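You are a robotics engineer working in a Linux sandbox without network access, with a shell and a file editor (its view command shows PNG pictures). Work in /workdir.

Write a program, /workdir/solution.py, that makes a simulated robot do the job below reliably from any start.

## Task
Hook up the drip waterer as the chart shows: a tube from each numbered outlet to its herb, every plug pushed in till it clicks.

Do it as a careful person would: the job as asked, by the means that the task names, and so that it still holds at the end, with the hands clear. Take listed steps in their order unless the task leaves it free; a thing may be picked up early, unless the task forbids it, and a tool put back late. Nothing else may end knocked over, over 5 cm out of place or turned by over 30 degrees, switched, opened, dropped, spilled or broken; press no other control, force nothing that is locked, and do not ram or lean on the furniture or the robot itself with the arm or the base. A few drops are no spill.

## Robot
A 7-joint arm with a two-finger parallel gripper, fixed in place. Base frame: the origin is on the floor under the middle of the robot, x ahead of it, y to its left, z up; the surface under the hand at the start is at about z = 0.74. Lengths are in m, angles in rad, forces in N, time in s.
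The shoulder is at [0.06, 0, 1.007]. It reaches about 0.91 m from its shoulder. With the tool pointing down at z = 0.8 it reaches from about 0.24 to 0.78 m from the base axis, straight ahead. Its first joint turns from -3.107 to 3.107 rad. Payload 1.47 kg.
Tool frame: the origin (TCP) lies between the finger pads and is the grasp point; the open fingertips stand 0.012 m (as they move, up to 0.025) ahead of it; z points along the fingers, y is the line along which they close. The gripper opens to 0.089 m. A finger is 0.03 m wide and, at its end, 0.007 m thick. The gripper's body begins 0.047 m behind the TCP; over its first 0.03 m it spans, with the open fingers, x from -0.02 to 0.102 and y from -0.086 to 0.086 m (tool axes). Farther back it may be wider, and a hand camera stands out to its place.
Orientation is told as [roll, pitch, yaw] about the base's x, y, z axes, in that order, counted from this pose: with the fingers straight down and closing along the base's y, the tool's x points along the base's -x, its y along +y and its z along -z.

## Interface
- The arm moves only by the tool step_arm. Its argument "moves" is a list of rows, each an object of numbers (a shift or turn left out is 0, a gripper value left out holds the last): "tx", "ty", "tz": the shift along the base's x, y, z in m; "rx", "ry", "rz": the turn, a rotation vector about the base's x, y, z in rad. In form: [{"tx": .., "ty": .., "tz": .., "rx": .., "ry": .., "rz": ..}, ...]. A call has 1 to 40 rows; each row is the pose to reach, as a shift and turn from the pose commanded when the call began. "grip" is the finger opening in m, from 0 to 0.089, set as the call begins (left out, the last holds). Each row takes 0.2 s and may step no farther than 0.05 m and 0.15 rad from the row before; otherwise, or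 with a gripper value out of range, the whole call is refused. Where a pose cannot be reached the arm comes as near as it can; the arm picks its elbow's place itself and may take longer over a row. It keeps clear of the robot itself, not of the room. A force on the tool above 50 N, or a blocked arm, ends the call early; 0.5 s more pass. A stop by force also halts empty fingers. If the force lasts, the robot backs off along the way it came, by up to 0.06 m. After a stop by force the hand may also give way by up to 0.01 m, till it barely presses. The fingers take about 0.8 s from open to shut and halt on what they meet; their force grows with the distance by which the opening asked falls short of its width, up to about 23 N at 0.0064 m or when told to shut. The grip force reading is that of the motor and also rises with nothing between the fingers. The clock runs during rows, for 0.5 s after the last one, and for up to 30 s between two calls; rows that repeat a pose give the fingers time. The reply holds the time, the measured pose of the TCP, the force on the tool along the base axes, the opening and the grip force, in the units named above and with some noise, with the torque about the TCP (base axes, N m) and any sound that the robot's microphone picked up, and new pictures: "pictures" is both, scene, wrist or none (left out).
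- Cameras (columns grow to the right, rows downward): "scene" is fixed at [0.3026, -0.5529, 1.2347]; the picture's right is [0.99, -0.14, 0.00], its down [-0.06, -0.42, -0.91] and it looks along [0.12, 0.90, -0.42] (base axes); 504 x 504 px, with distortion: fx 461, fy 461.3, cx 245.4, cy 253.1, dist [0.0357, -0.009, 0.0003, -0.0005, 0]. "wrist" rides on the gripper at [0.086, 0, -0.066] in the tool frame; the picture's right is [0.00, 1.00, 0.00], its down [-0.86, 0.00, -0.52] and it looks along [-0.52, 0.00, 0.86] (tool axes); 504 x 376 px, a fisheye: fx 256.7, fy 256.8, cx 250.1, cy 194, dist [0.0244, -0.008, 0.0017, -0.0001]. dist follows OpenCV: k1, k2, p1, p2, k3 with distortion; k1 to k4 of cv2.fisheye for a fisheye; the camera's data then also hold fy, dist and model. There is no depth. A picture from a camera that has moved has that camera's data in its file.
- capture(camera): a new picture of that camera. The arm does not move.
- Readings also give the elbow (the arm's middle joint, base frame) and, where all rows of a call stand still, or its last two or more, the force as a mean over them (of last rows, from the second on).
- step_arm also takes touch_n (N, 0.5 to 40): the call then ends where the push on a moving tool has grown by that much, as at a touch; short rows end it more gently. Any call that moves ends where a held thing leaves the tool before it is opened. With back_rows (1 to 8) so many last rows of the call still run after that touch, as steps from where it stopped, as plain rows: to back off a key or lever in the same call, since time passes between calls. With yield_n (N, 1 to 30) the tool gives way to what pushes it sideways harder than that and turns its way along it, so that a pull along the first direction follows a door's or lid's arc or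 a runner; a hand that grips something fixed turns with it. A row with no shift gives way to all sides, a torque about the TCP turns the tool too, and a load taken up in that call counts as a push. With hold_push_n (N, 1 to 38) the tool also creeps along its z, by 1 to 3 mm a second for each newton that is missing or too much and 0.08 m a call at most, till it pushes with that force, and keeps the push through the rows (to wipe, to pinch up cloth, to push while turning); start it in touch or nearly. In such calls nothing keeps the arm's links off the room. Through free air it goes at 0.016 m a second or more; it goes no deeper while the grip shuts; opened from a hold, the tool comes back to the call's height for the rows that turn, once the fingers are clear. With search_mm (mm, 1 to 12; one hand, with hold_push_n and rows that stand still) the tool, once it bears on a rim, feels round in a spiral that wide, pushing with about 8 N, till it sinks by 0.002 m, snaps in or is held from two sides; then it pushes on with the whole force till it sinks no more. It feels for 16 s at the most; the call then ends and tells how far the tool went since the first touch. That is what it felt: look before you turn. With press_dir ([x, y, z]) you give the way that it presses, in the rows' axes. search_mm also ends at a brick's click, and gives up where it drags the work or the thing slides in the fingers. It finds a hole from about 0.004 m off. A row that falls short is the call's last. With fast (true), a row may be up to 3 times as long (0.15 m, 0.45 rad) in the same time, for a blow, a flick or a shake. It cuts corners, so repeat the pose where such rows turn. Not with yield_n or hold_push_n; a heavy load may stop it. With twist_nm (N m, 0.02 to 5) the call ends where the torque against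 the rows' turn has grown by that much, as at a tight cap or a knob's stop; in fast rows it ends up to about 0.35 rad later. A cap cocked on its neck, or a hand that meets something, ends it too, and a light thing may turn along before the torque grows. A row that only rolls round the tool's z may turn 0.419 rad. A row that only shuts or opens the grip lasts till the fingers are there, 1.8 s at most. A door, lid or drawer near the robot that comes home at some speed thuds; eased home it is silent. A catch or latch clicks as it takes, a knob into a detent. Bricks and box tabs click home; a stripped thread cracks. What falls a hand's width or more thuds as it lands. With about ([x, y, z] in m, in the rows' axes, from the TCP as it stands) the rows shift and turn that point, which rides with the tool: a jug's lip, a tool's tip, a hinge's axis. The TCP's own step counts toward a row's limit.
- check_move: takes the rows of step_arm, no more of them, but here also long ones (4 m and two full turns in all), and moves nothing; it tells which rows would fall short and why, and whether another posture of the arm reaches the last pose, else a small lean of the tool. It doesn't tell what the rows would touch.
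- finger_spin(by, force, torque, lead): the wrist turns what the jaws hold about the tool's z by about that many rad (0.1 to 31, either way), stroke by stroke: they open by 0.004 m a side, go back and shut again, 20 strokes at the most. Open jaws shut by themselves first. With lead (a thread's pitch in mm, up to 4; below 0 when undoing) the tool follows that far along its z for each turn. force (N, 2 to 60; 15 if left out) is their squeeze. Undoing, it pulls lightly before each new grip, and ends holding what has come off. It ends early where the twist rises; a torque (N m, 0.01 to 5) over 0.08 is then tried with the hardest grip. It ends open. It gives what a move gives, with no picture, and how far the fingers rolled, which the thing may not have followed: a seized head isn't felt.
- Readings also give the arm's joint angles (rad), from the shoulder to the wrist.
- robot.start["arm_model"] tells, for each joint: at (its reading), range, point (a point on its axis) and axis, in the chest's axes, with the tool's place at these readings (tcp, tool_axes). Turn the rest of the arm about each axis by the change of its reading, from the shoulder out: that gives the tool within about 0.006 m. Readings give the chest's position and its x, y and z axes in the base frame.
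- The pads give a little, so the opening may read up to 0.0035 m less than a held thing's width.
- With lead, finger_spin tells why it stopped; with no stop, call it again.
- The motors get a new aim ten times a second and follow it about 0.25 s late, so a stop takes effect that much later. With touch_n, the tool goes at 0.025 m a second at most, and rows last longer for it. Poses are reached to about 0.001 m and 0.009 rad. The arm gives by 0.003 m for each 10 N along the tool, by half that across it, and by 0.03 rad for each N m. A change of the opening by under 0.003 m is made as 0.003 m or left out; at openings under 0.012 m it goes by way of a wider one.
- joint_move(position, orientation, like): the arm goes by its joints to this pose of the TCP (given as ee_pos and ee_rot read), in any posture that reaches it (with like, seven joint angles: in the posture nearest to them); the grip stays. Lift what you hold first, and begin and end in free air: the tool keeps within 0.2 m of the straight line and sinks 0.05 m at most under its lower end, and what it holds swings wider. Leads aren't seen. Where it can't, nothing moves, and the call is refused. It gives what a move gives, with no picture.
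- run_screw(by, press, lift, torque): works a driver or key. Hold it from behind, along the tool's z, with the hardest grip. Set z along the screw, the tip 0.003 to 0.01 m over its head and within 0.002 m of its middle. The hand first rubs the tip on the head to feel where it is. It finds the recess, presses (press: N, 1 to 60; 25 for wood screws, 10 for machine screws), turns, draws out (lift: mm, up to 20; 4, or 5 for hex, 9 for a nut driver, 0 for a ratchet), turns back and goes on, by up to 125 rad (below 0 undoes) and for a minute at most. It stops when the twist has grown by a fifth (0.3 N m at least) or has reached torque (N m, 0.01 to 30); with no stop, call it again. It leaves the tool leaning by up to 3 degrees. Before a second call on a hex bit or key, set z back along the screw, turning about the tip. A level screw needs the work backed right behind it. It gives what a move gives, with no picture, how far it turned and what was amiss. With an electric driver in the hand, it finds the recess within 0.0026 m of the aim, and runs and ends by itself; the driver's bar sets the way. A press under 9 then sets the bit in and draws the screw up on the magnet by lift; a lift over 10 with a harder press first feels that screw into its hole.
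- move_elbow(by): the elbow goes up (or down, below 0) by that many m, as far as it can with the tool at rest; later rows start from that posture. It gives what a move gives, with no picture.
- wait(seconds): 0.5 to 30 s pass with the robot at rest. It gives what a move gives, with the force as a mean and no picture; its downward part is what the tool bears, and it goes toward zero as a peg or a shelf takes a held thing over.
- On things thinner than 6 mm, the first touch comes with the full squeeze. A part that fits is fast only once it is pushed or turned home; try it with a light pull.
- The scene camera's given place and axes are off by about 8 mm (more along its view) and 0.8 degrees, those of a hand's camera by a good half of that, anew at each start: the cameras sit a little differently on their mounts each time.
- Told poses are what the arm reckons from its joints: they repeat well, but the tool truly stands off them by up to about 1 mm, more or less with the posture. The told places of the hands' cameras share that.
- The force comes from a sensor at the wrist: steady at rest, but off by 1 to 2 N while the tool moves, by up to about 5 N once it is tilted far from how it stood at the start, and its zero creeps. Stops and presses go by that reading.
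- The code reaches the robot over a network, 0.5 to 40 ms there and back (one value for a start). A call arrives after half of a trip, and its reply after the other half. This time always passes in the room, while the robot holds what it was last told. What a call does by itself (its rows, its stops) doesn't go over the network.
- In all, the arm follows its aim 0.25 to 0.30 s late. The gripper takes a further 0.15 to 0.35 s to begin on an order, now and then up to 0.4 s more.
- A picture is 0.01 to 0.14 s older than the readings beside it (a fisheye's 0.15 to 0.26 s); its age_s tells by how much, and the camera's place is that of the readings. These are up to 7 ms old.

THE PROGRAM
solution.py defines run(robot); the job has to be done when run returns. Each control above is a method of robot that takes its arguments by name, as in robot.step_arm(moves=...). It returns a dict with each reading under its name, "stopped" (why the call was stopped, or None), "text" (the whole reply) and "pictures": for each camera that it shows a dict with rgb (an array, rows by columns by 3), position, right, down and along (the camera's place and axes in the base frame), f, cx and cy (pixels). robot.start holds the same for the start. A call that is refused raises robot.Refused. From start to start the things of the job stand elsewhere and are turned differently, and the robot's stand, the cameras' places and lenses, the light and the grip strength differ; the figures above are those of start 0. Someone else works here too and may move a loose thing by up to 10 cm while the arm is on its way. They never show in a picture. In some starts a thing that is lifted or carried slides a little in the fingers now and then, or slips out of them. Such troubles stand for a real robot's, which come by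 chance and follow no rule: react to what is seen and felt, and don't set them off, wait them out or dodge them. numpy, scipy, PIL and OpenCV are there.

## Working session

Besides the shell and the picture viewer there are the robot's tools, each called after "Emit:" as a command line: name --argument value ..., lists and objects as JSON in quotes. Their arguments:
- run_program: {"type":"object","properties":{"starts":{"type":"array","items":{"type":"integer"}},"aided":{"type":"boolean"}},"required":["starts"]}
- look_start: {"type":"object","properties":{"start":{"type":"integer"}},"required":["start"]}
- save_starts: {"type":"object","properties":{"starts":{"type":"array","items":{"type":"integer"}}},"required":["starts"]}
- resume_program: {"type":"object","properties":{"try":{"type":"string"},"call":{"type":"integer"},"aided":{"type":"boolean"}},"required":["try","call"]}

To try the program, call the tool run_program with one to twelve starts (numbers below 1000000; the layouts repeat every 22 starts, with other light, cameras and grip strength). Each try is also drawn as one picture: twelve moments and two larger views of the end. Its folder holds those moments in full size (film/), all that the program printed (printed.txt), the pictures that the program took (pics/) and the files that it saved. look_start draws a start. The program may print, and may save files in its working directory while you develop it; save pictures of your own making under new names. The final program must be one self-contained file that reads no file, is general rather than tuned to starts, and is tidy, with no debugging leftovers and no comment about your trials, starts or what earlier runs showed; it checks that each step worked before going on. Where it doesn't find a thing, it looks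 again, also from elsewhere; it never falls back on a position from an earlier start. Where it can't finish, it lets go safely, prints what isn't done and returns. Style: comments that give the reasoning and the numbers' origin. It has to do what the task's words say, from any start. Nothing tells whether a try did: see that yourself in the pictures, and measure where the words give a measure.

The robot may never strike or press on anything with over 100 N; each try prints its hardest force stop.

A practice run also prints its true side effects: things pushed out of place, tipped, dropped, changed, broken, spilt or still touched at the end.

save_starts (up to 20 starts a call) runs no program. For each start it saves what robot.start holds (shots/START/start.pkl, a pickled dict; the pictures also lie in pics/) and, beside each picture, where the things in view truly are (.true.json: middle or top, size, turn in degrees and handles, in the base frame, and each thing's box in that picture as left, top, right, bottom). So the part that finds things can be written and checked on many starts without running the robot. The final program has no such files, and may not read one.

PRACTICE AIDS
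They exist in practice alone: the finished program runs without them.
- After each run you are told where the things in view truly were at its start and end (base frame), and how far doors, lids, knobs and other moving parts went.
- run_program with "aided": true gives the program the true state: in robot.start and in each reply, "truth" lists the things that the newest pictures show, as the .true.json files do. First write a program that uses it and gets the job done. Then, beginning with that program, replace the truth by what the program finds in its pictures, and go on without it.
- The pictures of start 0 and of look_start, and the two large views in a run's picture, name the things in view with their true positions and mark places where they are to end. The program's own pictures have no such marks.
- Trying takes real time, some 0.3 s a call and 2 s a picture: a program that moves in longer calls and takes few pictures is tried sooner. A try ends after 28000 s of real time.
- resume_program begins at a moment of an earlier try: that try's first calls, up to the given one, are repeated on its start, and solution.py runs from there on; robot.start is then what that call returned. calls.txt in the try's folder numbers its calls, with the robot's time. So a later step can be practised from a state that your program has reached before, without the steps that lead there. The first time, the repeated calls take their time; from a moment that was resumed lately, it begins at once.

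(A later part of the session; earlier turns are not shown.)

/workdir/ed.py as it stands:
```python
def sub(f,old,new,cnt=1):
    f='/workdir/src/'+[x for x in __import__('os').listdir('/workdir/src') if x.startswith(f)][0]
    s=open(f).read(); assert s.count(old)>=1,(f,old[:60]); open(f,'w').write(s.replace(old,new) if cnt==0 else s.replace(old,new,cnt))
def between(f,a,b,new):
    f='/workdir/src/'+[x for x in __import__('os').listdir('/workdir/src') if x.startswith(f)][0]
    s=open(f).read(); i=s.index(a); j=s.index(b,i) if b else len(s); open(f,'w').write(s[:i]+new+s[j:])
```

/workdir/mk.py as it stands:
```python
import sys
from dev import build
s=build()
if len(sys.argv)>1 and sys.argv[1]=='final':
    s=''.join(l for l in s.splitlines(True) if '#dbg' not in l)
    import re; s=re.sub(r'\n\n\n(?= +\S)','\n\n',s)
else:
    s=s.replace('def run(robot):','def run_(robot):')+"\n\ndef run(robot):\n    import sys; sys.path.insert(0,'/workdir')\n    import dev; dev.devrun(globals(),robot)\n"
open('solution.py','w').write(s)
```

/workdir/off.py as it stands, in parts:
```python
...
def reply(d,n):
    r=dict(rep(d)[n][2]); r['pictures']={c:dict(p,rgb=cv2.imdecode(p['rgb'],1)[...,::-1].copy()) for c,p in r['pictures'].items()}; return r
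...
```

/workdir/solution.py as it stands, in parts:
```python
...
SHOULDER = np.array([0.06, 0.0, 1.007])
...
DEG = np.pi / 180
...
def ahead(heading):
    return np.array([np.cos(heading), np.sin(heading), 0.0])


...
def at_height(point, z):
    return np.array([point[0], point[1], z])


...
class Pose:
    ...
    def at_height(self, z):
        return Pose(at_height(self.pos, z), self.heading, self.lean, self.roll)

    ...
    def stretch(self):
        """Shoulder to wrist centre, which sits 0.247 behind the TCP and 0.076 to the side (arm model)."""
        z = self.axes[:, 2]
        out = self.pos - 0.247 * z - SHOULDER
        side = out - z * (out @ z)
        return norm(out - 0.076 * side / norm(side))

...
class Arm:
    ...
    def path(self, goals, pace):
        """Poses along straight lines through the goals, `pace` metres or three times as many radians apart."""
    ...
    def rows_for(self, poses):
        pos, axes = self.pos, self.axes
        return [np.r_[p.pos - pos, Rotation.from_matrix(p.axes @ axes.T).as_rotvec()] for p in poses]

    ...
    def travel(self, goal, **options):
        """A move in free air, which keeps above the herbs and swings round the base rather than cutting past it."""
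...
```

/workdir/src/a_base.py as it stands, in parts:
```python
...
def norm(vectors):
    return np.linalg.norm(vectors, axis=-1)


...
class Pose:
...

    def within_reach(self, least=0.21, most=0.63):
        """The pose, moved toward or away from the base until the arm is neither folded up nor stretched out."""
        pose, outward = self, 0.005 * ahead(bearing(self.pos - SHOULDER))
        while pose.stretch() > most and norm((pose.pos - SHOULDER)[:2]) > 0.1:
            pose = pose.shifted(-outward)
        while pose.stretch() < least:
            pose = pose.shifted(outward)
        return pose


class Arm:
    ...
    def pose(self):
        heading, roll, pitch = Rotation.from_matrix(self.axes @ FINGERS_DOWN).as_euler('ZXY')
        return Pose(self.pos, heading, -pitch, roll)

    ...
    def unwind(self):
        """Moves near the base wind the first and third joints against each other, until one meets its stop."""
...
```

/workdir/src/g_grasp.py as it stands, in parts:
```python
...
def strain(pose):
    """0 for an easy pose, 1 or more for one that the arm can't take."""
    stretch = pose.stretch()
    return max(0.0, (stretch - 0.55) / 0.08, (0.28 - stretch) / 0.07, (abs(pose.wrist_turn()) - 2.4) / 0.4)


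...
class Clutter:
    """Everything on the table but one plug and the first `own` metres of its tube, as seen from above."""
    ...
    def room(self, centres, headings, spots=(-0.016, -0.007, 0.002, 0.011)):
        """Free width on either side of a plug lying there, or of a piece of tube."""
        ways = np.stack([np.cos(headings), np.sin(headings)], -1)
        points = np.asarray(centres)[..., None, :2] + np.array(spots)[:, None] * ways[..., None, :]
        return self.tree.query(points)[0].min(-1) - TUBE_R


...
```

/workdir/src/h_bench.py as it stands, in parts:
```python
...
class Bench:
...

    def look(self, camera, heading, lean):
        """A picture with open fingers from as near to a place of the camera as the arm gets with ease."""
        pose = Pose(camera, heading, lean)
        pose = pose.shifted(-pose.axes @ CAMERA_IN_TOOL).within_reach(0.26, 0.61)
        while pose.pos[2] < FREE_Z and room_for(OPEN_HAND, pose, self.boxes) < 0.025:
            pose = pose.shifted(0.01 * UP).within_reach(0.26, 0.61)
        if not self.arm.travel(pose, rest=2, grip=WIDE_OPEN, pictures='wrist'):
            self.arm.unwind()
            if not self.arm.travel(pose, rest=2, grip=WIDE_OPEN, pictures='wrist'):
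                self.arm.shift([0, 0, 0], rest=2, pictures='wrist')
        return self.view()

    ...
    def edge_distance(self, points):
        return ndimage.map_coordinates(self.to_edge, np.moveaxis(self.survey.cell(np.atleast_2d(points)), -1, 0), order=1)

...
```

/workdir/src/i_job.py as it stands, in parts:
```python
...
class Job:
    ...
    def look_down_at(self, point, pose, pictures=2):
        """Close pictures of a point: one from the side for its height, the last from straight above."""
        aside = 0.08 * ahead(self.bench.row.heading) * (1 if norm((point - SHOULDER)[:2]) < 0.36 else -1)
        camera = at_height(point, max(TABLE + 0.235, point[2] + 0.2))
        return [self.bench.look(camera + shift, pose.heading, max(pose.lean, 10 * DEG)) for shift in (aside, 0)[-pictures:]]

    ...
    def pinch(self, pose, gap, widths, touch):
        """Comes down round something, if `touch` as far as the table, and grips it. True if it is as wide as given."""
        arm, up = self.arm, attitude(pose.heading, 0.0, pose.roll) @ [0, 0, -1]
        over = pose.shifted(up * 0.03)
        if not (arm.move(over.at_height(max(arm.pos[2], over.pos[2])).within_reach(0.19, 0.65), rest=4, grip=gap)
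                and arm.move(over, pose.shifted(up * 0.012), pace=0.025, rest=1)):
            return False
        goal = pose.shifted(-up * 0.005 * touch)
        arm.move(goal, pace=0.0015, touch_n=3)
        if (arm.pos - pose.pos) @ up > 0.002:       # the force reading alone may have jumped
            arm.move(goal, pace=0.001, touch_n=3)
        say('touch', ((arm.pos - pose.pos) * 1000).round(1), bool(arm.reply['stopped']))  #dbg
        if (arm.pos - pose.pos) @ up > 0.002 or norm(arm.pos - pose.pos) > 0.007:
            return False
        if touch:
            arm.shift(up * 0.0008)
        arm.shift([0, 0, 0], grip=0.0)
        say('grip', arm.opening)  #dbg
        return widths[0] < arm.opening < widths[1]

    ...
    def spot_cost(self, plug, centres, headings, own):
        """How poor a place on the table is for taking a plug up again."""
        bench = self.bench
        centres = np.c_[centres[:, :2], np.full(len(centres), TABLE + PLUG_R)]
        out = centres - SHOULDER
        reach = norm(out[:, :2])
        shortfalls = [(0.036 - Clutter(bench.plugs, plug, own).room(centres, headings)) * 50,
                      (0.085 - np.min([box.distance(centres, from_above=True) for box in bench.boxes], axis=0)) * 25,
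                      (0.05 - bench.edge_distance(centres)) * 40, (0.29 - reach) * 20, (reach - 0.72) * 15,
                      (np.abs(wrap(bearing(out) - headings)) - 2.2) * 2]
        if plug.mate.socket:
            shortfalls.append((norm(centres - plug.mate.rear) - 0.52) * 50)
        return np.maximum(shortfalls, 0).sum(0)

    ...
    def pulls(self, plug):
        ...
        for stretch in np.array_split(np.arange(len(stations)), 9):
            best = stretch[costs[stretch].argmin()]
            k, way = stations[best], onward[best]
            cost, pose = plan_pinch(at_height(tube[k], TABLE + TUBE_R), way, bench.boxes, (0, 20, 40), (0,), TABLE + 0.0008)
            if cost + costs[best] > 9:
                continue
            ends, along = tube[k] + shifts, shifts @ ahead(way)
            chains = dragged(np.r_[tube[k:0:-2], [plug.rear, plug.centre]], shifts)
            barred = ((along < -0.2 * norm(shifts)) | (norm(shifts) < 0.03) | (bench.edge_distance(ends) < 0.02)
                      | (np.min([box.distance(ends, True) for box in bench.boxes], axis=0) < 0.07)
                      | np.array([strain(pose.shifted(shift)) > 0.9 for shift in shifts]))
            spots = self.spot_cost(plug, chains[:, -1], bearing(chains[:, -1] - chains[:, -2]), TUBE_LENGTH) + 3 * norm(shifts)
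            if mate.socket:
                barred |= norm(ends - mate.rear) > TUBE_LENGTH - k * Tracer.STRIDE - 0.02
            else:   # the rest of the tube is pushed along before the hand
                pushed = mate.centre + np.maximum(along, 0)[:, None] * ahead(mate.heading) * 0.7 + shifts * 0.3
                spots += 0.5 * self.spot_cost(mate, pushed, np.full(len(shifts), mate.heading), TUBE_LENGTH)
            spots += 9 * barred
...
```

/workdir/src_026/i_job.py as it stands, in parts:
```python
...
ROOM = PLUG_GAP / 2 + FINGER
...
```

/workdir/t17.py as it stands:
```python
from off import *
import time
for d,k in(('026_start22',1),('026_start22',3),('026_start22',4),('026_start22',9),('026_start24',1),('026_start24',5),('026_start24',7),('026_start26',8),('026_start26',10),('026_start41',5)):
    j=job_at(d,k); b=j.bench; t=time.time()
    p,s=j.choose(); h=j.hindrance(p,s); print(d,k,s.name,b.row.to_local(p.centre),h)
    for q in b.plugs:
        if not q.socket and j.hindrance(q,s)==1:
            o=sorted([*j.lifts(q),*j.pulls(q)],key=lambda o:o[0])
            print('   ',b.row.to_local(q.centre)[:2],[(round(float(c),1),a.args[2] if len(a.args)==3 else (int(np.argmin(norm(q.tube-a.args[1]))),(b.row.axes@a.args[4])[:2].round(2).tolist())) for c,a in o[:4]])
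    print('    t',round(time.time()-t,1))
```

```bash
cd /workdir && python mk.py && cat >> solution.py <<'E'


def run(robot):
    arm = Arm(robot)
    for b in (0.0, 0.9):
        for heading, lean, roll in ((-90, 18, 0), (90, 18, 0), (-90, 0, 0), (0, 18, 0), (180, 0, 0)):
            out = []
            for r in (0.28, 0.26, 0.24, 0.22, 0.20, 0.18, 0.16):
                p = Pose(at_height(SHOULDER + r * ahead(b), 0.77), b + heading * DEG * .97, lean * DEG, roll * DEG)
                q = Pose(at_height(SHOULDER + 0.4 * ahead(b), 0.95), p.heading, p.lean, p.roll)
                poses = arm.path([q, p.at_height(0.9), p], 0.06)
                keys = ('tx', 'ty', 'tz', 'rx', 'ry', 'rz')
                t = robot.check_move(moves=[dict(zip(keys, map(float, row))) for row in arm.rows_for(poses)])['text']
                out.append((r, round(p.stretch(), 2), t[:130] if 'short' in t else t[:12]))
            print(b, heading, lean, [o for o in out if len(o[2]) > 12][:1] or out[-1])
E
```

```text
(no output)
```

Emit:
run_program --starts '[0]' --aided true

```text
start 0: the program ran to its end; ended at 3 s after 70 calls; force stops 0; side effects: none; picture: runs/027_start0/film.png
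truly, at the start (base frame, m): drip tube middle [0.283, 0.233, 0.743]; tube plug middle [0.245, 0.529, 0.747], turned 9.0 degrees; tube plug middle [0.302, -0.064, 0.747], turned -176.0 degrees; drip tube middle [0.259, 0.435, 0.745]; tube plug middle [0.278, 0.731, 0.747], turned 3.0 degrees; tube plug middle [0.237, 0.138, 0.747], turned -180.0 degrees; drip tube middle [0.327, 0.364, 0.743]; tube plug middle [0.343, 0.662, 0.747], turned -3.0 degrees; tube plug middle [0.312, 0.066, 0.747], turned 177.0 degrees; drip tube middle [0.374, 0.219, 0.743]; tube plug middle [0.357, 0.517, 0.747], turned 3.0 degrees; tube plug middle [0.391, -0.079, 0.747], turned -176.0 degrees; drip tube middle [0.405, 0.284, 0.743]; tube plug middle [0.394, 0.582, 0.747], turned 2.0 degrees; tube plug middle [0.415, -0.015, 0.747], turned -177.0 degrees; drip waterer middle [0.578, 0.358, 0.816], turned -86.0 degrees
truly, at the end (base frame, m): drip tube middle [0.283, 0.233, 0.743]; tube plug middle [0.245, 0.529, 0.747], turned 9.0 degrees; tube plug middle [0.302, -0.064, 0.747], turned -176.0 degrees; drip tube middle [0.259, 0.435, 0.745]; tube plug middle [0.278, 0.731, 0.747], turned 3.0 degrees; tube plug middle [0.237, 0.138, 0.747], turned -180.0 degrees; drip tube middle [0.327, 0.364, 0.743]; tube plug middle [0.343, 0.662, 0.747], turned -3.0 degrees; tube plug middle [0.312, 0.066, 0.747], turned 177.0 degrees; drip tube middle [0.374, 0.219, 0.743]; tube plug middle [0.357, 0.517, 0.747], turned 3.0 degrees; tube plug middle [0.391, -0.079, 0.747], turned -176.0 degrees; drip tube middle [0.405, 0.284, 0.743]; tube plug middle [0.394, 0.582, 0.747], turned 2.0 degrees; tube plug middle [0.415, -0.015, 0.747], turned -177.0 degrees; drip waterer middle [0.578, 0.358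, 0.816], turned -86.0 degrees
0.0 -90 18 [(0.28, np.float64(0.21), "would fall short: row 19, 20, 21, 22, 23, 24, 25, 26, 27, 28, 29, 30, 31, 32, 33, 34 (row 19: the arm would meet the robot's body;")]
0.0 90 18 [(0.16, np.float64(0.1), "would fall short: row 19 (row 19: the arm would meet the robot's body; short by 0.022 m and 0.0 rad; another posture of the arm re")]
0.0 -90 0 [(0.28, np.float64(0.2), 'would fall short: row 18, 19, 20, 21, 22, 23, 24, 25, 26, 27, 28, 29, 30, 31, 32 (row 18: joint 2, 7 at its end (1 is at the shoul')]
0.0 0 18 [(0.26, np.float64(0.11), "would fall short: row 25 (row 25: the arm would meet the robot's body; short by 0.02 m and 0.0 rad; another posture of the arm rea")]
0.0 180 0 [(0.18, np.float64(0.1), "would fall short: row 15 (row 15: the arm would meet the robot's body; short by 0.018 m and 0.0 rad; no clear posture reaches the ")]
0.9 -90 18 [(0.28, np.float64(0.21), 'would fall short: row 20, 21, 22, 23, 24, 25, 26, 27, 28, 29 (row 20: joint 1, 7 at its end (1 is at the shoulder); short by 0.001')]
0.9 90 18 [(0.16, np.float64(0.1), "would fall short: row 14 (row 14: the arm would meet the robot's body; short by 0.022 m and 0.0 rad; another posture of the arm re")]
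0.9 -90 0 [(0.28, np.float64(0.2), 'would fall short: row 18, 19, 20, 21, 22, 23, 24, 25, 26, 27 (row 18: joint 1, 7 at its end (1 is at the shoulder); short by 0.002')]
0.9 0 18 [(0.26, np.float64(0.11), "would fall short: row 20 (row 20: the arm would meet the robot's body; short by 0.02 m and 0.0 rad; another posture of the arm rea")]
0.9 180 0 [(0.18, np.float64(0.1), "would fall short: row 12 (row 12: the arm would meet the robot's body; short by 0.018 m and 0.0 rad; another posture of the arm re")]
```

```bash
cd /workdir && python mk.py && cat >> solution.py <<'E'


def run(robot):
    arm = Arm(robot)
    keys = ('tx', 'ty', 'tz', 'rx', 'ry', 'rz')
    for b in (0.0,):
        for heading, lean, roll in ((-90, 18, 0), (-120, 18, 0), (-60, 25, 0), (-30, 18, 9), (60, 39, 0), (120, 39, 0)):
            out = []
            q = Pose(at_height(SHOULDER + 0.4 * ahead(b), 0.98), b + heading * DEG, lean * DEG, roll * DEG)
            arm.travel(q, rest=1)
            j = arm.reply['joint angles']
            arm.unwind()
            for r in (0.30, 0.28, 0.26, 0.24, 0.22, 0.20, 0.18, 0.16):
                p = Pose(at_height(SHOULDER + r * ahead(b), 0.77), q.heading, q.lean, q.roll)
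                poses = arm.path([p.at_height(0.9), p], 0.04)
                t = robot.check_move(moves=[dict(zip(keys, map(float, row))) for row in arm.rows_for(poses)])['text']
                out.append((r, round(float(p.stretch()), 2), t[:90] if 'short' in t else t[:12]))
            print(heading, lean, [o for o in out if len(o[2]) > 12][:1] or out[-1])
    for k in range(3):
        for pos in ([.33, -.25, 1.0], [.28, 0, 1.0], [.35, .3, 1.0], [.55, .2, 1.0], [.55, -.2, 1.0]):
            arm.travel(Pose(pos, 0, .5))
    j = arm.reply['joint angles']; t = arm.reply['clock']
    arm.unwind()
    print(j, arm.reply['joint angles'], arm.reply['clock'] - t, arm.reply['text'][:150], list(arm.reply['pictures']))
E
```

```text
(no output)
```

Emit:
run_program --starts '[0]' --aided true

```text
start 0: the program ran to its end; ended at 70 s after 72 calls; force stops 0; side effects: none; picture: runs/028_start0/film.png
truly, at the start (base frame, m): drip tube middle [0.283, 0.233, 0.743]; tube plug middle [0.245, 0.529, 0.747], turned 9.0 degrees; tube plug middle [0.302, -0.064, 0.747], turned -176.0 degrees; drip tube middle [0.259, 0.435, 0.745]; tube plug middle [0.278, 0.731, 0.747], turned 3.0 degrees; tube plug middle [0.237, 0.138, 0.747], turned -180.0 degrees; drip tube middle [0.327, 0.364, 0.743]; tube plug middle [0.343, 0.662, 0.747], turned -3.0 degrees; tube plug middle [0.312, 0.066, 0.747], turned 177.0 degrees; drip tube middle [0.374, 0.219, 0.743]; tube plug middle [0.357, 0.517, 0.747], turned 3.0 degrees; tube plug middle [0.391, -0.079, 0.747], turned -176.0 degrees; drip tube middle [0.405, 0.284, 0.743]; tube plug middle [0.394, 0.582, 0.747], turned 2.0 degrees; tube plug middle [0.415, -0.015, 0.747], turned -177.0 degrees; drip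 waterer middle [0.578, 0.358, 0.816], turned -86.0 degrees
truly, at the end (base frame, m): drip tube middle [0.283, 0.233, 0.743]; tube plug middle [0.245, 0.529, 0.747], turned 9.0 degrees; tube plug middle [0.302, -0.064, 0.747], turned -176.0 degrees; drip tube middle [0.259, 0.435, 0.745]; tube plug middle [0.278, 0.731, 0.747], turned 3.0 degrees; tube plug middle [0.237, 0.138, 0.747], turned -180.0 degrees; drip tube middle [0.327, 0.364, 0.743]; tube plug middle [0.343, 0.662, 0.747], turned -3.0 degrees; tube plug middle [0.312, 0.066, 0.747], turned 177.0 degrees; drip tube middle [0.374, 0.219, 0.743]; tube plug middle [0.357, 0.517, 0.747], turned 3.0 degrees; tube plug middle [0.391, -0.079, 0.747], turned -176.0 degrees; drip tube middle [0.405, 0.284, 0.743]; tube plug middle [0.394, 0.582, 0.747], turned 2.0 degrees; tube plug middle [0.415, -0.015, 0.747], turned -177.0 degrees; long herb box middle [0.542, 0.033, 0.826], turned -97.0 degrees
-90 18 (0.16, 0.1, 'every row is')
-120 18 (0.16, 0.14, 'every row is')
-60 25 [(0.2, 0.1, "would fall short: row 10 (row 10: the arm would meet the robot's body; short by 0.019 m an")]
-30 18 [(0.24, 0.09, 'would fall short: row 7, 8, 9 (row 7: joint 2, 4 at its end (1 is at the shoulder); short ')]
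60 39 [(0.18, 0.1, "would fall short: row 10, 11 (row 10: the arm would meet the robot's body; short by 0.028 ")]
120 39 (0.16, 0.21, 'every row is')
[-0.545, -0.103, 0.103, 2.231, 0.389, 0.592, -0.717] [-0.545, -0.103, 0.103, 2.231, 0.389, 0.592, -0.717] 0.0 clock: 70.0
ee_pos: [0.5489, -0.2002, 0.9991]
ee_rot: [0.004, 0.497, -3.14]
wrist_force: [-0.9, -0.1, 0.6]
moment: [0.01, -0.08, 0.02]
opening: 0.0888 []
```

```bash
cd /workdir && cat > e4.py <<'E'
from ed import *
sub('a','def within_reach(self, least=0.21, most=0.63):','def within_reach(self, least=0.16, most=0.63):')
sub('g','''    stretch = pose.stretch()
    return max(0.0, (stretch - 0.55) / 0.08, (0.28 - stretch) / 0.07,''','''    stretch = pose.stretch()    # the arm's own limits are 0.11 and 0.65
    return max(0.0, (stretch - 0.55) / 0.08, (0.24 - stretch) / 0.1,''')
sub('i','.within_reach(0.19, 0.65)','.within_reach(0.14, 0.65)')
sub('h','''    def look(self, camera, heading, lean):''','''    def look(self, camera, heading, lean, least=0.26):''')
sub('h','within_reach(0.26, 0.61)','within_reach(least, 0.61)',0)
sub('i','max(pose.lean, 10 * DEG)) for shift','max(pose.lean, 10 * DEG), 0.18) for shift')
sub('i','''        shortfalls = [(0.036 - Clutter(bench.plugs, plug, own).room(centres, headings)) * 50,
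''','''        room = Clutter(bench.plugs, plug, own).room(centres, headings)
        shortfalls = [(0.04 - room) * 25, np.minimum((ROOM + 0.007 - room) * 150, 1.5),
''')
sub('i','(0.29 - reach) * 20','(0.27 - reach) * 30')
sub('i','''            barred = ((along < -0.2 * norm(shifts)) | (norm(shifts) < 0.03) | (bench.edge_distance(ends) < 0.02)
''','''            barred = ((along < -0.2 * norm(shifts)) | (norm(chains[:, -1] - plug.centre[:2]) < 0.025)
                      | (bench.edge_distance(ends) < 0.02)
''')
E
python e4.py; python t17.py 2>&1 | cut -c1-170
```

```text
026_start22 1 herb 4 [-0.094 -0.434  0.746] 0.0
    [-0.174 -0.289] [(0.6, 0.0), (0.8, -0.018), (0.9, 0.018), (2.0, (3, [0.02, 0.06]))]
    t 0.9
026_start22 3 the herb of outlet 2 [-0.169 -0.289  0.747] 0.0
    [-0.094 -0.435] [(1.4, (24, [-0.14, 0.08])), (1.4, 0.018), (1.5, (31, [-0.14, 0.08])), (1.5, (17, [-0.14, 0.06]))]
    t 0.8
026_start22 4 the herb of outlet 2 [-0.183 -0.419  0.746] 0.0
    [-0.13  0.16] [(0.1, 0.0), (0.4, 0.018), (0.4, -0.018), (0.8, (3, [0.02, -0.1]))]
    [-0.14   0.206] [(0.2, 0.0), (0.5, -0.018), (0.6, 0.018), (1.6, (10, [-0.1, -0.06]))]
    [-0.094 -0.435] [(1.4, 0.018), (1.4, (10, [-0.12, 0.08])), (1.5, (5, [-0.08, 0.1])), (1.9, (24, [-0.06, 0.2]))]
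    t 1.7
026_start22 9 the herb of outlet 3 [-0.132  0.237  0.747] 0.0
    [-0.156 -0.348] [(1.0, -0.018), (1.1, (11, [0.02, 0.02])), (1.2, (24, [0.02, 0.02])), (1.5, (17, [-0.0, 0.14]))]
    [-0.248 -0.218] [(1.4, 0.0), (1.5, -0.018), (1.9, 0.018), (5.1, (47, [0.1, -0.04]))]
    t 1.2
026_start24 1 herb 4 [-0.181 -0.247  0.745] 0.0
    [-0.034 -0.352] [(3.0, (59, [-0.06, 0.1])), (3.3, (17, [-0.18, 0.18])), (3.5, (52, [-0.04, 0.1])), (inf, 0.0)]
    t 0.6
026_start24 5 the herb of outlet 3 [-0.104  0.34   0.747] 0.0
    [-0.211 -0.244] [(1.0, -0.018), (2.5, (31, [-0.08, 0.02])), (2.5, (30, [-0.08, 0.02])), (2.5, (38, [-0.08, 0.02]))]
    [-0.15  -0.397] [(0.6, 0.018), (2.3, 0.0), (2.6, -0.018), (4.1, (42, [-0.08, 0.02]))]
    [-0.171 -0.338] [(0.7, 0.018), (2.4, 0.0), (2.7, -0.018), (3.6, (43, [-0.04, 0.04]))]
    t 1.9
026_start24 7 the herb of outlet 3 [-0.103  0.338  0.751] 0.0
    [-0.21  -0.243] [(0.8, 0.0), (1.0, -0.018), (2.3, (38, [-0.08, 0.02])), (2.3, (31, [-0.08, 0.02]))]
    [-0.149 -0.396] [(0.6, 0.018), (2.3, 0.0), (2.6, -0.018), (4.1, (52, [-0.12, 0.06]))]
    [-0.171 -0.338] [(2.4, 0.0), (2.7, -0.018), (2.7, 0.018), (3.7, (43, [-0.04, 0.04]))]
    t 1.5
026_start26 8 the herb of outlet 3 [-0.23   0.151  0.746] 0.0
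    [-0.132 -0.433] [(0.3, 0.0), (0.6, -0.018), (2.6, 0.018), (3.6, (52, [0.04, 0.02]))]
    [-0.113  0.029] [(0.7, -0.018), (0.8, (3, [-0.04, -0.02])), (1.5, (42, [0.0, -0.04])), (1.5, (45, [0.0, -0.04]))]
    t 1.3
026_start26 10 the herb of outlet 3 [-0.113  0.029  0.745] 1.0
    [-0.132 -0.433] [(0.3, 0.0), (0.6, -0.018), (2.6, 0.018), (3.6, (51, [0.04, 0.02]))]
    [-0.229  0.152] [(0.3, 0.0), (0.6, 0.018), (0.6, -0.018), (1.4, (10, [0.08, -0.02]))]
    [-0.113  0.029] [(0.7, -0.018), (0.8, (3, [-0.04, -0.02])), (1.4, (42, [0.0, -0.04])), (1.5, (45, [0.0, -0.04]))]
    [-0.211  0.337] [(0.8, 0.0), (0.8, -0.018), (1.1, (10, [0.08, 0.0])), (1.1, (3, [0.06, 0.0]))]
    t 2.1
026_start41 5 the herb of outlet 2 [-0.127 -0.439  0.746] 0.0
    [-0.123 -0.321] [(0.3, 0.0), (0.6, 0.018), (0.6, -0.018), (1.1, (5, [0.06, 0.08]))]
    t 0.7
```

```bash
cd /workdir && python mk.py && python -m pyflakes solution.py 2>/dev/null | grep -v "'say'\|'keep'"
```

```text
(no output)
```

Emit:
run_program --starts '[22,23,24,25,26,41,31,36,37,38,40,42]' --aided true

```text
start 22: the program did not end by itself; ended at 12 s after 4 calls; force stops 0; side effects: none; picture: runs/029_start22/film.png
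truly, at the start (base frame, m): drip tube middle [0.283, 0.233, 0.743]; tube plug middle [0.245, 0.529, 0.747], turned 9.0 degrees; tube plug middle [0.302, -0.064, 0.747], turned -176.0 degrees; drip tube middle [0.259, 0.435, 0.745]; tube plug middle [0.278, 0.731, 0.747], turned 3.0 degrees; tube plug middle [0.237, 0.138, 0.747], turned -180.0 degrees; drip tube middle [0.327, 0.364, 0.743]; tube plug middle [0.343, 0.662, 0.747], turned -3.0 degrees; tube plug middle [0.312, 0.066, 0.747], turned 177.0 degrees; drip tube middle [0.374, 0.219, 0.743]; tube plug middle [0.357, 0.517, 0.747], turned 3.0 degrees; tube plug middle [0.391, -0.079, 0.747], turned -176.0 degrees; drip tube middle [0.405, 0.284, 0.743]; tube plug middle [0.394, 0.582, 0.747], turned 2.0 degrees; tube plug middle [0.415, -0.015, 0.747], turned -177.0 degrees; long herb box middle [0.542, 0.033, 0.826], turned -97.0 degrees
truly, at the end (base frame, m): drip tube middle [0.283, 0.233, 0.743]; tube plug middle [0.245, 0.529, 0.747], turned 9.0 degrees; tube plug middle [0.302, -0.064, 0.747], turned -176.0 degrees; drip tube middle [0.259, 0.435, 0.745]; tube plug middle [0.278, 0.731, 0.747], turned 3.0 degrees; tube plug middle [0.237, 0.138, 0.747], turned -180.0 degrees; drip tube middle [0.327, 0.364, 0.743]; tube plug middle [0.343, 0.662, 0.747], turned -3.0 degrees; tube plug middle [0.312, 0.066, 0.747], turned 177.0 degrees; drip tube middle [0.374, 0.219, 0.743]; tube plug middle [0.357, 0.517, 0.747], turned 3.0 degrees; tube plug middle [0.391, -0.079, 0.747], turned -176.0 degrees; drip tube middle [0.405, 0.284, 0.743]; tube plug middle [0.394, 0.582, 0.747], turned 2.0 degrees; tube plug middle [0.415, -0.015, 0.747], turned -177.0 degrees; short herb box middle [0.54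, 0.624, 0.826], turned -86.0 degrees

start 23: the program did not end by itself; ended at 12 s after 4 calls; force stops 0; side effects: none; picture: runs/029_start23/film.png
truly, at the start (base frame, m): drip tube middle [0.326, 0.157, 0.743]; tube plug middle [0.315, 0.455, 0.747], turned 2.0 degrees; tube plug middle [0.336, -0.141, 0.747], turned -178.0 degrees; drip tube middle [0.271, 0.253, 0.743]; tube plug middle [0.27, 0.552, 0.747], turned 0.0 degrees; tube plug middle [0.272, -0.045, 0.747], turned -179.0 degrees; drip tube middle [0.384, 0.187, 0.743]; tube plug middle [0.394, 0.485, 0.747], turned -2.0 degrees; tube plug middle [0.374, -0.111, 0.747], turned 178.0 degrees; drip tube middle [0.358, 0.321, 0.743]; tube plug middle [0.35, 0.62, 0.747], turned 2.0 degrees; tube plug middle [0.341, 0.024, 0.747], turned -9.0 degrees; drip tube middle [0.415, 0.25, 0.743]; tube plug middle [0.415, 0.549, 0.747], turned 0.0 degrees; tube plug middle [0.415, -0.048, 0.747], turned -179.0 degrees; drip waterer middle [0.561, 0.293, 0.816], turned -89.0 degrees
truly, at the end (base frame, m): drip tube middle [0.326, 0.157, 0.743]; tube plug middle [0.315, 0.455, 0.747], turned 2.0 degrees; tube plug middle [0.336, -0.141, 0.747], turned -178.0 degrees; drip tube middle [0.271, 0.253, 0.743]; tube plug middle [0.27, 0.552, 0.747], turned 0.0 degrees; tube plug middle [0.272, -0.045, 0.747], turned -179.0 degrees; drip tube middle [0.384, 0.187, 0.743]; tube plug middle [0.394, 0.485, 0.747], turned -2.0 degrees; tube plug middle [0.374, -0.111, 0.747], turned 178.0 degrees; drip tube middle [0.358, 0.321, 0.743]; tube plug middle [0.35, 0.62, 0.747], turned 2.0 degrees; tube plug middle [0.341, 0.024, 0.747], turned -9.0 degrees; drip tube middle [0.415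, 0.25, 0.743]; tube plug middle [0.415, 0.549, 0.747], turned 0.0 degrees; tube plug middle [0.415, -0.048, 0.747], turned -179.0 degrees; short herb box middle [0.542, 0.559, 0.826], turned -76.0 degrees

start 24: the program did not end by itself; ended at 11 s after 4 calls; force stops 0; side effects: none; picture: runs/029_start24/film.png
truly, at the start (base frame, m): drip tube middle [0.302, 0.206, 0.743]; tube plug middle [0.321, 0.504, 0.747], turned -4.0 degrees; tube plug middle [0.284, -0.092, 0.747], turned 177.0 degrees; drip tube middle [0.363, 0.343, 0.743]; tube plug middle [0.398, 0.639, 0.747], turned -5.0 degrees; tube plug middle [0.331, 0.048, 0.747], turned -178.0 degrees; drip tube middle [0.35, 0.254, 0.746]; tube plug middle [0.368, 0.549, 0.747], turned 166.0 degrees; tube plug middle [0.351, -0.044, 0.747], turned -7.0 degrees; drip tube middle [0.44, 0.137, 0.743]; tube plug middle [0.423, 0.435, 0.747], turned 3.0 degrees; tube plug middle [0.457, -0.161, 0.747], turned -176.0 degrees; drip tube middle [0.467, 0.243, 0.743]; tube plug middle [0.453, 0.541, 0.747], turned 2.0 degrees; tube plug middle [0.481, -0.055, 0.747], turned -177.0 degrees; long herb box middle [0.589, -0.001, 0.826], turned -89.0 degrees
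truly, at the end (base frame, m): drip tube middle [0.302, 0.206, 0.743]; tube plug middle [0.321, 0.504, 0.747], turned -4.0 degrees; tube plug middle [0.284, -0.092, 0.747], turned 177.0 degrees; drip tube middle [0.363, 0.343, 0.743]; tube plug middle [0.398, 0.639, 0.747], turned -5.0 degrees; tube plug middle [0.331, 0.048, 0.747], turned -178.0 degrees; drip tube middle [0.35, 0.254, 0.746]; tube plug middle [0.368, 0.549, 0.747], turned 166.0 degrees; tube plug middle [0.351, -0.044, 0.747], turned -7.0 degrees; drip tube middle [0.44, 0.137, 0.743]; tube plug middle [0.423, 0.435, 0.747], turned 3.0 degrees; tube plug middle [0.457, -0.161, 0.747], turned -176.0 degrees; drip tube middle [0.467, 0.243, 0.743]; tube plug middle [0.453, 0.541, 0.747], turned 2.0 degrees; tube plug middle [0.481, -0.055, 0.747], turned -177.0 degrees; short herb box middle [0.586, 0.561, 0.826], turned -85.0 degrees

start 25: the program did not end by itself; ended at 134 s after 42 calls; force stops 0; side effects: none; picture: runs/029_start25/film.png
truly, at the start (base frame, m): drip tube middle [0.296, 0.129, 0.743]; tube plug middle [0.222, 0.418, 0.747], turned 13.0 degrees; tube plug middle [0.361, -0.162, 0.747], turned -170.0 degrees; drip tube middle [0.303, 0.167, 0.746]; tube plug middle [0.323, 0.464, 0.749], turned -158.0 degrees; tube plug middle [0.264, -0.129, 0.748], turned -25.0 degrees; drip tube middle [0.326, 0.219, 0.745]; tube plug middle [0.333, 0.517, 0.747], turned 2.0 degrees; tube plug middle [0.293, -0.077, 0.748], turned 174.0 degrees; drip tube middle [0.369, 0.347, 0.743]; tube plug middle [0.371, 0.645, 0.747], turned -1.0 degrees; tube plug middle [0.367, 0.048, 0.747], turned -180.0 degrees; drip tube middle [0.402, 0.234, 0.743];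 tube plug middle [0.414, 0.533, 0.747], turned -3.0 degrees; tube plug middle [0.391, -0.064, 0.747], turned 178.0 degrees; drip waterer middle [0.559, 0.297, 0.816], turned -91.0 degrees
truly, at the end (base frame, m): drip tube middle [0.296, 0.129, 0.743]; tube plug middle [0.222, 0.418, 0.747], turned 13.0 degrees; tube plug middle [0.361, -0.162, 0.747], turned -170.0 degrees; drip tube middle [0.304, 0.166, 0.745]; tube plug middle [0.324, 0.464, 0.748], turned -13.0 degrees; tube plug middle [0.269, -0.13, 0.749], turned -173.0 degrees; drip tube middle [0.326, 0.219, 0.745]; tube plug middle [0.334, 0.517, 0.748], turned 0.0 degrees; tube plug middle [0.294, -0.077, 0.748], turned -177.0 degrees; drip tube middle [0.322, 0.089, 0.758]; tube plug middle [0.369, 0.369, 0.748], turned -20.0 degrees; tube plug middle [0.438, -0.112, 0.801], turned 103.0 degrees; drip tube middle [0.402, 0.234, 0.743]; tube plug middle [0.414, 0.533, 0.747], turned -3.0 degrees; tube plug middle [0.391, -0.064, 0.747], turned 178.0 degrees; short herb box middle [0.543, 0.577, 0.826], turned -81.0 degrees

start 26: the program did not end by itself; ended at 37 s after 10 calls; force stops 0; side effects: none; picture: runs/029_start26/film.png
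truly, at the start (base frame, m): drip tube middle [0.435, 0.11, 0.743]; tube plug middle [0.399, 0.402, 0.747], turned -5.0 degrees; tube plug middle [0.469, -0.183, 0.747], turned -7.0 degrees; drip tube middle [0.437, 0.295, 0.745]; tube plug middle [0.421, 0.59, 0.747], turned 5.0 degrees; tube plug middle [0.373, 0.012, 0.748], turned 158.0 degrees; drip tube middle [0.489, 0.096, 0.743]; tube plug middle [0.47, 0.394, 0.747], turned 3.0 degrees; tube plug middle [0.508, -0.202, 0.747], turned -176.0 degrees; drip tube middle [0.518, 0.263, 0.743]; tube plug middle [0.519, 0.561, 0.747], turned -1.0 degrees; tube plug middle [0.516, -0.036, 0.747], turned -180.0 degrees; drip tube middle [0.56, 0.276, 0.743]; tube plug middle [0.554, 0.574, 0.747], turned 1.0 degrees; tube plug middle [0.566, -0.023, 0.747], turned -178.0 degrees
truly, at the end (base frame, m): drip tube middle [0.435, 0.11, 0.743]; tube plug middle [0.399, 0.402, 0.747], turned -5.0 degrees; tube plug middle [0.469, -0.183, 0.747], turned -7.0 degrees; drip tube middle [0.437, 0.295, 0.745]; tube plug middle [0.421, 0.59, 0.747], turned 5.0 degrees; tube plug middle [0.373, 0.012, 0.748], turned 158.0 degrees; drip tube middle [0.489, 0.096, 0.743]; tube plug middle [0.47, 0.394, 0.747], turned 3.0 degrees; tube plug middle [0.508, -0.202, 0.747], turned -176.0 degrees; drip tube middle [0.518, 0.263, 0.743]; tube plug middle [0.519, 0.561, 0.747], turned -1.0 degrees; tube plug middle [0.516, -0.036, 0.747], turned -180.0 degrees; drip tube middle [0.56, 0.276, 0.743]; tube plug middle [0.554, 0.574, 0.747], turned 1.0 degrees; tube plug middle [0.566, -0.023, 0.747], turned -178.0 degrees; long herb box middle [0.683, -0.064, 0.826], turned -92.0 degrees

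start 41: the program ran to its end; ended at 1783 s after 532 calls; force stops 0; side effects: none; picture: runs/029_start41/film.png
truly, at the start (base frame, m): drip tube middle [0.253, -0.198, 0.743]; tube plug middle [0.551, -0.205, 0.747], turned -92.0 degrees; tube plug middle [-0.046, -0.191, 0.747], turned 89.0 degrees; drip tube middle [0.353, -0.234, 0.743]; tube plug middle [0.651, -0.212, 0.747], turned -86.0 degrees; tube plug middle [0.055, -0.255, 0.747], turned 95.0 degrees; drip tube middle [0.205, -0.29, 0.743]; tube plug middle [0.503, -0.269, 0.747], turned -86.0 degrees; tube plug middle [-0.092, -0.312, 0.747], turned 95.0 degrees; drip tube middle [0.324, -0.308, 0.743]; tube plug middle [0.622, -0.3, 0.747], turned -89.0 degrees; tube plug middle [0.026, -0.317, 0.747], turned 92.0 degrees; drip tube middle [0.268, -0.348, 0.743]; tube plug middle [0.567, -0.343, 0.747], turned -89.0 degrees; tube plug middle [-0.03, -0.354, 0.747], turned 91.0 degrees; drip waterer middle [0.349, -0.537, 0.816], turned -180.0 degrees
truly, at the end (base frame, m): drip tube middle [0.249, -0.175, 0.743]; tube plug middle [0.544, -0.206, 0.748], turned -101.0 degrees; tube plug middle [-0.046, -0.192, 0.748], turned -86.0 degrees; drip tube middle [0.219, -0.278, 0.76]; tube plug middle [0.248, -0.415, 0.749], turned 137.0 degrees; tube plug middle [0.162, -0.44, 0.802], turned 166.0 degrees; drip tube middle [0.157, -0.338, 0.768]; tube plug middle [0.311, -0.507, 0.801], turned -166.0 degrees; tube plug middle [-0.054, -0.405, 0.802], turned 165.0 degrees; drip tube middle [0.238, -0.333, 0.766]; tube plug middle [0.391, -0.501, 0.801], turned -171.0 degrees; tube plug middle [0.054, -0.422, 0.801], turned 163.0 degrees; drip tube middle [0.439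, -0.349, 0.768]; tube plug middle [0.648, -0.409, 0.802], turned 20.0 degrees; tube plug middle [0.35, -0.504, 0.802], turned 5.0 degrees; drip waterer middle [0.358, -0.608, 0.816], turned -176.0 degrees
Stopped: dev cap.
Not done: the tube from outlet 1 to its herb.
Not done: the tube from outlet 5 to its herb.

start 31: the program did not end by itself; ended at 423 s after 138 calls; force stops 0; side effects: none; picture: runs/029_start31/film.png
truly, at the start (base frame, m): drip tube middle [0.192, -0.218, 0.743]; tube plug middle [0.49, -0.201, 0.747], turned -87.0 degrees; tube plug middle [-0.106, -0.236, 0.747], turned 93.0 degrees; drip tube middle [0.135, -0.229, 0.746]; tube plug middle [0.383, -0.293, 0.753], turned 44.0 degrees; tube plug middle [-0.117, -0.349, 0.747], turned -51.0 degrees; drip tube middle [0.24, -0.31, 0.745]; tube plug middle [0.534, -0.28, 0.747], turned -88.0 degrees; tube plug middle [-0.047, -0.278, 0.753], turned 140.0 degrees; drip tube middle [0.277, -0.286, 0.743]; tube plug middle [0.57, -0.234, 0.747], turned -83.0 degrees; tube plug middle [-0.017, -0.338, 0.747], turned 97.0 degrees; drip tube middle [0.261, -0.377, 0.743]; tube plug middle [0.56, -0.372, 0.747], turned -89.0 degrees; tube plug middle [-0.037, -0.383, 0.747], turned 91.0 degrees; long herb box middle [0.001, -0.513, 0.826], turned -173.0 degrees
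truly, at the end (base frame, m): drip tube middle [0.192, -0.218, 0.743]; tube plug middle [0.49, -0.201, 0.748], turned -87.0 degrees; tube plug middle [-0.106, -0.236, 0.748], turned 93.0 degrees; drip tube middle [0.123, -0.249, 0.749]; tube plug middle [0.334, -0.371, 0.753], turned 26.0 degrees; tube plug middle [-0.114, -0.354, 0.748], turned -45.0 degrees; drip tube middle [0.232, -0.283, 0.745]; tube plug middle [0.53, -0.281, 0.748], turned -87.0 degrees; tube plug middle [-0.066, -0.272, 0.748], turned 129.0 degrees; drip tube middle [0.069, -0.305, 0.756]; tube plug middle [0.347, -0.338, 0.748], turned -111.0 degrees; tube plug middle [-0.119, -0.438, 0.801], turned 180.0 degrees; drip tube middle [0.261, -0.377, 0.743]; tube plug middle [0.56, -0.372, 0.747], turned -89.0 degrees; tube plug middle [-0.037, -0.383, 0.747], turned 91.0 degrees; long herb box middle [0.001, -0.513, 0.826], turned -173.0 degrees

start 36: the program ran to its end; ended at 1589 s after 522 calls; force stops 0; side effects: none; picture: runs/029_start36/film.png
truly, at the start (base frame, m): drip tube middle [0.354, 0.122, 0.746]; tube plug middle [0.467, 0.389, 0.747], turned -38.0 degrees; tube plug middle [0.335, -0.17, 0.747], turned -175.0 degrees; drip tube middle [0.313, 0.209, 0.746]; tube plug middle [0.298, 0.501, 0.747], turned 7.0 degrees; tube plug middle [0.227, -0.062, 0.73], turned 151.0 degrees; drip tube middle [0.363, 0.24, 0.743]; tube plug middle [0.364, 0.539, 0.747], turned 0.0 degrees; tube plug middle [0.363, -0.058, 0.747], turned -180.0 degrees; drip tube middle [0.501, 0.31, 0.746]; tube plug middle [0.438, 0.6, 0.747], turned -167.0 degrees; tube plug middle [0.521, 0.016, 0.747], turned -5.0 degrees; drip tube middle [0.524, 0.139, 0.745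]; tube plug middle [0.512, 0.436, 0.747], turned -175.0 degrees; tube plug middle [0.495, -0.155, 0.748], turned -35.0 degrees; drip waterer middle [0.62, 0.259, 0.816], turned -88.0 degrees
truly, at the end (base frame, m): drip tube middle [0.4, 0.061, 0.768]; tube plug middle [0.448, 0.297, 0.748], turned 167.0 degrees; tube plug middle [0.572, -0.054, 0.801], turned 86.0 degrees; drip tube middle [0.299, 0.14, 0.724]; tube plug middle [0.326, 0.381, 0.748], turned -158.0 degrees; tube plug middle [0.177, 0.028, 0.564], turned -88.0 degrees; drip tube middle [0.434, 0.029, 0.766]; tube plug middle [0.523, 0.215, 0.801], turned -80.0 degrees; tube plug middle [0.576, -0.164, 0.802], turned -94.0 degrees; drip tube middle [0.455, 0.355, 0.766]; tube plug middle [0.522, 0.572, 0.802], turned 102.0 degrees; tube plug middle [0.522, 0.255, 0.803], turned 91.0 degrees; drip tube middle [0.456, 0.166, 0.745]; tube plug middle [0.472, 0.464, 0.748], turned 177.0 degrees; tube plug middle [0.462, -0.13, 0.748], turned 16.0 degrees; drip waterer middle [0.627, 0.259, 0.816], turned -88.0 degrees
Stopped: dev cap.
Not done: the tube from outlet 1 to its herb.
Not done: the tube from outlet 2 to its herb.
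Not done: the tube from outlet 5 to its herb.

start 37: the program did not end by itself; ended at 183 s after 62 calls; force stops 0; side effects: none; picture: runs/029_start37/film.png
truly, at the start (base frame, m): drip tube middle [0.295, 0.403, 0.743]; tube plug middle [0.294, 0.701, 0.747], turned 0.0 degrees; tube plug middle [0.297, 0.104, 0.747], turned -179.0 degrees; drip tube middle [0.443, 0.475, 0.745]; tube plug middle [0.401, 0.771, 0.748], turned 9.0 degrees; tube plug middle [0.507, 0.186, 0.748], turned -117.0 degrees; drip tube middle [0.373, 0.291, 0.743]; tube plug middle [0.387, 0.589, 0.747], turned -3.0 degrees; tube plug middle [0.359, -0.007, 0.747], turned 178.0 degrees; drip tube middle [0.43, 0.246, 0.743]; tube plug middle [0.422, 0.544, 0.748], turned 2.0 degrees; tube plug middle [0.438, -0.053, 0.747], turned -178.0 degrees; drip tube middle [0.475, 0.304, 0.743]; tube plug middle [0.462, 0.602, 0.747], turned 3.0 degrees; tube plug middle [0.487, 0.006, 0.747], turned -177.0 degrees
truly, at the end (base frame, m): drip tube middle [0.295, 0.403, 0.743]; tube plug middle [0.294, 0.701, 0.747], turned 0.0 degrees; tube plug middle [0.297, 0.104, 0.747], turned -179.0 degrees; drip tube middle [0.443, 0.475, 0.745]; tube plug middle [0.401, 0.771, 0.748], turned 9.0 degrees; tube plug middle [0.507, 0.186, 0.748], turned -107.0 degrees; drip tube middle [0.373, 0.291, 0.743]; tube plug middle [0.387, 0.589, 0.748], turned -3.0 degrees; tube plug middle [0.359, -0.007, 0.748], turned 177.0 degrees; drip tube middle [0.375, 0.206, 0.756]; tube plug middle [0.341, 0.494, 0.747], turned 4.0 degrees; tube plug middle [0.524, 0.0, 0.801], turned -106.0 degrees; drip tube middle [0.475, 0.304, 0.743]; tube plug middle [0.462, 0.602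, 0.747], turned 3.0 degrees; tube plug middle [0.487, 0.006, 0.747], turned -177.0 degrees; long herb box middle [0.624, 0.1, 0.826], turned -96.0 degrees

start 38: the program ran to its end; ended at 1655 s after 524 calls; force stops 0; side effects: none; picture: runs/029_start38/film.png
truly, at the start (base frame, m): drip tube middle [0.23, -0.267, 0.743]; tube plug middle [0.521, -0.201, 0.747], turned -79.0 degrees; tube plug middle [-0.061, -0.328, 0.747], turned 99.0 degrees; drip tube middle [0.451, -0.249, 0.745]; tube plug middle [0.747, -0.285, 0.747], turned 85.0 degrees; tube plug middle [0.171, -0.16, 0.747], turned -120.0 degrees; drip tube middle [0.339, -0.289, 0.745]; tube plug middle [0.631, -0.35, 0.747], turned 73.0 degrees; tube plug middle [0.044, -0.244, 0.747], turned -99.0 degrees; drip tube middle [0.412, -0.383, 0.743]; tube plug middle [0.711, -0.377, 0.747], turned -91.0 degrees; tube plug middle [0.114, -0.388, 0.747], turned -93.0 degrees; drip tube middle [0.27, -0.386, 0.745]; tube plug middle [0.566, -0.423, 0.747], turned 79.0 degrees; tube plug middle [-0.027, -0.373, 0.747], turned -91.0 degrees; long herb box middle [0.037, -0.509, 0.826], turned 175.0 degrees
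truly, at the end (base frame, m): drip tube middle [0.114, -0.278, 0.77]; tube plug middle [0.301, -0.395, 0.802], turned -176.0 degrees; drip tube middle [0.466, -0.277, 0.745]; tube plug middle [0.718, -0.418, 0.748], turned -143.0 degrees; tube plug middle [0.177, -0.215, 0.748], turned 83.0 degrees; drip tube middle [0.098, -0.256, 0.745]; tube plug middle [0.391, -0.272, 0.748], turned -101.0 degrees; tube plug middle [-0.184, -0.328, 0.748], turned 116.0 degrees; drip tube middle [0.496, -0.216, 0.744]; tube plug middle [0.735, -0.356, 0.748], turned 39.0 degrees; tube plug middle [0.23, -0.252, 0.752], turned -54.0 degrees; drip tube middle [0.208, -0.275, 0.772]; tube plug middle [0.381, -0.392, 0.802], turned -178.0 degrees; short herb box middle [0.59, -0.505, 0.826], turned 165.0 degrees; drip waterer middle [0.344, -0.498, 0.816], turned -178.0 degrees
Stopped: dev cap.
Not done: the tube from outlet 1 to its herb.
Not done: the tube from outlet 3 to its herb.
Not done: the tube from outlet 5 to its herb.

start 40: the program did not end by itself; ended at 125 s after 41 calls; force stops 0; side effects: none; picture: runs/029_start40/film.png
truly, at the start (base frame, m): drip tube middle [0.295, 0.192, 0.743]; tube plug middle [0.296, 0.491, 0.747], turned -1.0 degrees; tube plug middle [0.293, -0.106, 0.747], turned -180.0 degrees; drip tube middle [0.354, 0.329, 0.743]; tube plug middle [0.346, 0.627, 0.747], turned 1.0 degrees; tube plug middle [0.362, 0.03, 0.747], turned -178.0 degrees; drip tube middle [0.453, 0.173, 0.747]; tube plug middle [0.535, 0.459, 0.747], turned 165.0 degrees; tube plug middle [0.422, -0.118, 0.747], turned 7.0 degrees; drip tube middle [0.463, 0.312, 0.743]; tube plug middle [0.437, 0.609, 0.747], turned 4.0 degrees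; tube plug middle [0.479, 0.015, 0.747], turned 177.0 degrees; drip tube middle [0.437, 0.199, 0.745]; tube plug middle [0.506, 0.473, 0.748], turned -47.0 degrees; tube plug middle [0.475, -0.091, 0.747], turned -168.0 degrees
truly, at the end (base frame, m): drip tube middle [0.295, 0.192, 0.743]; tube plug middle [0.296, 0.491, 0.747], turned -1.0 degrees; tube plug middle [0.293, -0.106, 0.747], turned -180.0 degrees; drip tube middle [0.354, 0.329, 0.743]; tube plug middle [0.346, 0.627, 0.747], turned 1.0 degrees; tube plug middle [0.362, 0.03, 0.747], turned -178.0 degrees; drip tube middle [0.425, 0.174, 0.746]; tube plug middle [0.527, 0.448, 0.748], turned 170.0 degrees; tube plug middle [0.415, -0.117, 0.748], turned 9.0 degrees; drip tube middle [0.463, 0.312, 0.743]; tube plug middle [0.437, 0.609, 0.748], turned 4.0 degrees; tube plug middle [0.479, 0.015, 0.748], turned 178.0 degrees; drip tube middle [0.429, 0.131, 0.757]; tube plug middle [0.469, 0.42, 0.748], turned -21.0 degrees; tube plug middle [0.516, -0.104, 0.801], turned -107.0 degrees; short herb box middle [0.618, 0.586, 0.826], turned -84.0 degrees

start 42: the program ran to its end; ended at 846 s after 279 calls; force stops 0; side effects: none; picture: runs/029_start42/film.png
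truly, at the start (base frame, m): drip tube middle [0.344, 0.207, 0.743]; tube plug middle [0.33, 0.505, 0.747], turned 2.0 degrees; tube plug middle [0.358, -0.091, 0.747], turned -177.0 degrees; drip tube middle [0.377, 0.308, 0.744]; tube plug middle [0.369, 0.606, 0.747], turned 2.0 degrees; tube plug middle [0.383, 0.009, 0.747], turned -179.0 degrees; drip tube middle [0.461, 0.402, 0.745]; tube plug middle [0.519, 0.694, 0.748], turned -23.0 degrees; tube plug middle [0.4, 0.11, 0.748], turned -173.0 degrees; drip tube middle [0.471, 0.23, 0.743]; tube plug middle [0.454, 0.528, 0.747], turned 2.0 degrees; tube plug middle [0.484, -0.068, 0.747], turned -178.0 degrees; drip tube middle [0.471, 0.311, 0.748]; tube plug middle [0.454, 0.602, 0.748], turned 13.0 degrees; tube plug middle [0.381, 0.036, 0.758], turned 143.0 degrees
truly, at the end (base frame, m): drip tube middle [0.344, 0.207, 0.743]; tube plug middle [0.33, 0.505, 0.748], turned 3.0 degrees; tube plug middle [0.358, -0.091, 0.748], turned -177.0 degrees; drip tube middle [0.375, 0.308, 0.743]; tube plug middle [0.359, 0.606, 0.748], turned 3.0 degrees; tube plug middle [0.384, 0.009, 0.748], turned 162.0 degrees; drip tube middle [0.473, 0.454, 0.744]; tube plug middle [0.395, 0.169, 0.749], turned -25.0 degrees; drip tube middle [0.428, 0.147, 0.77]; tube plug middle [0.569, 0.316, 0.801], turned -85.0 degrees; tube plug middle [0.54, -0.046, 0.801], turned -108.0 degrees; drip tube middle [0.407, 0.327, 0.746]; tube plug middle [0.436, 0.622, 0.748], turned -17.0 degrees; tube plug middle [0.37, 0.034, 0.748], turned 169.0 degrees; long herb box middle [0.647, 0.047, 0.826], turned -100.0 degrees
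Stopped: dev cap.
Not done: the tube from outlet 1 to its herb.
Not done: the tube from outlet 2 to its herb.
Not done: the tube from outlet 3 to its herb.
Not done: the tube from outlet 5 to its herb.
```

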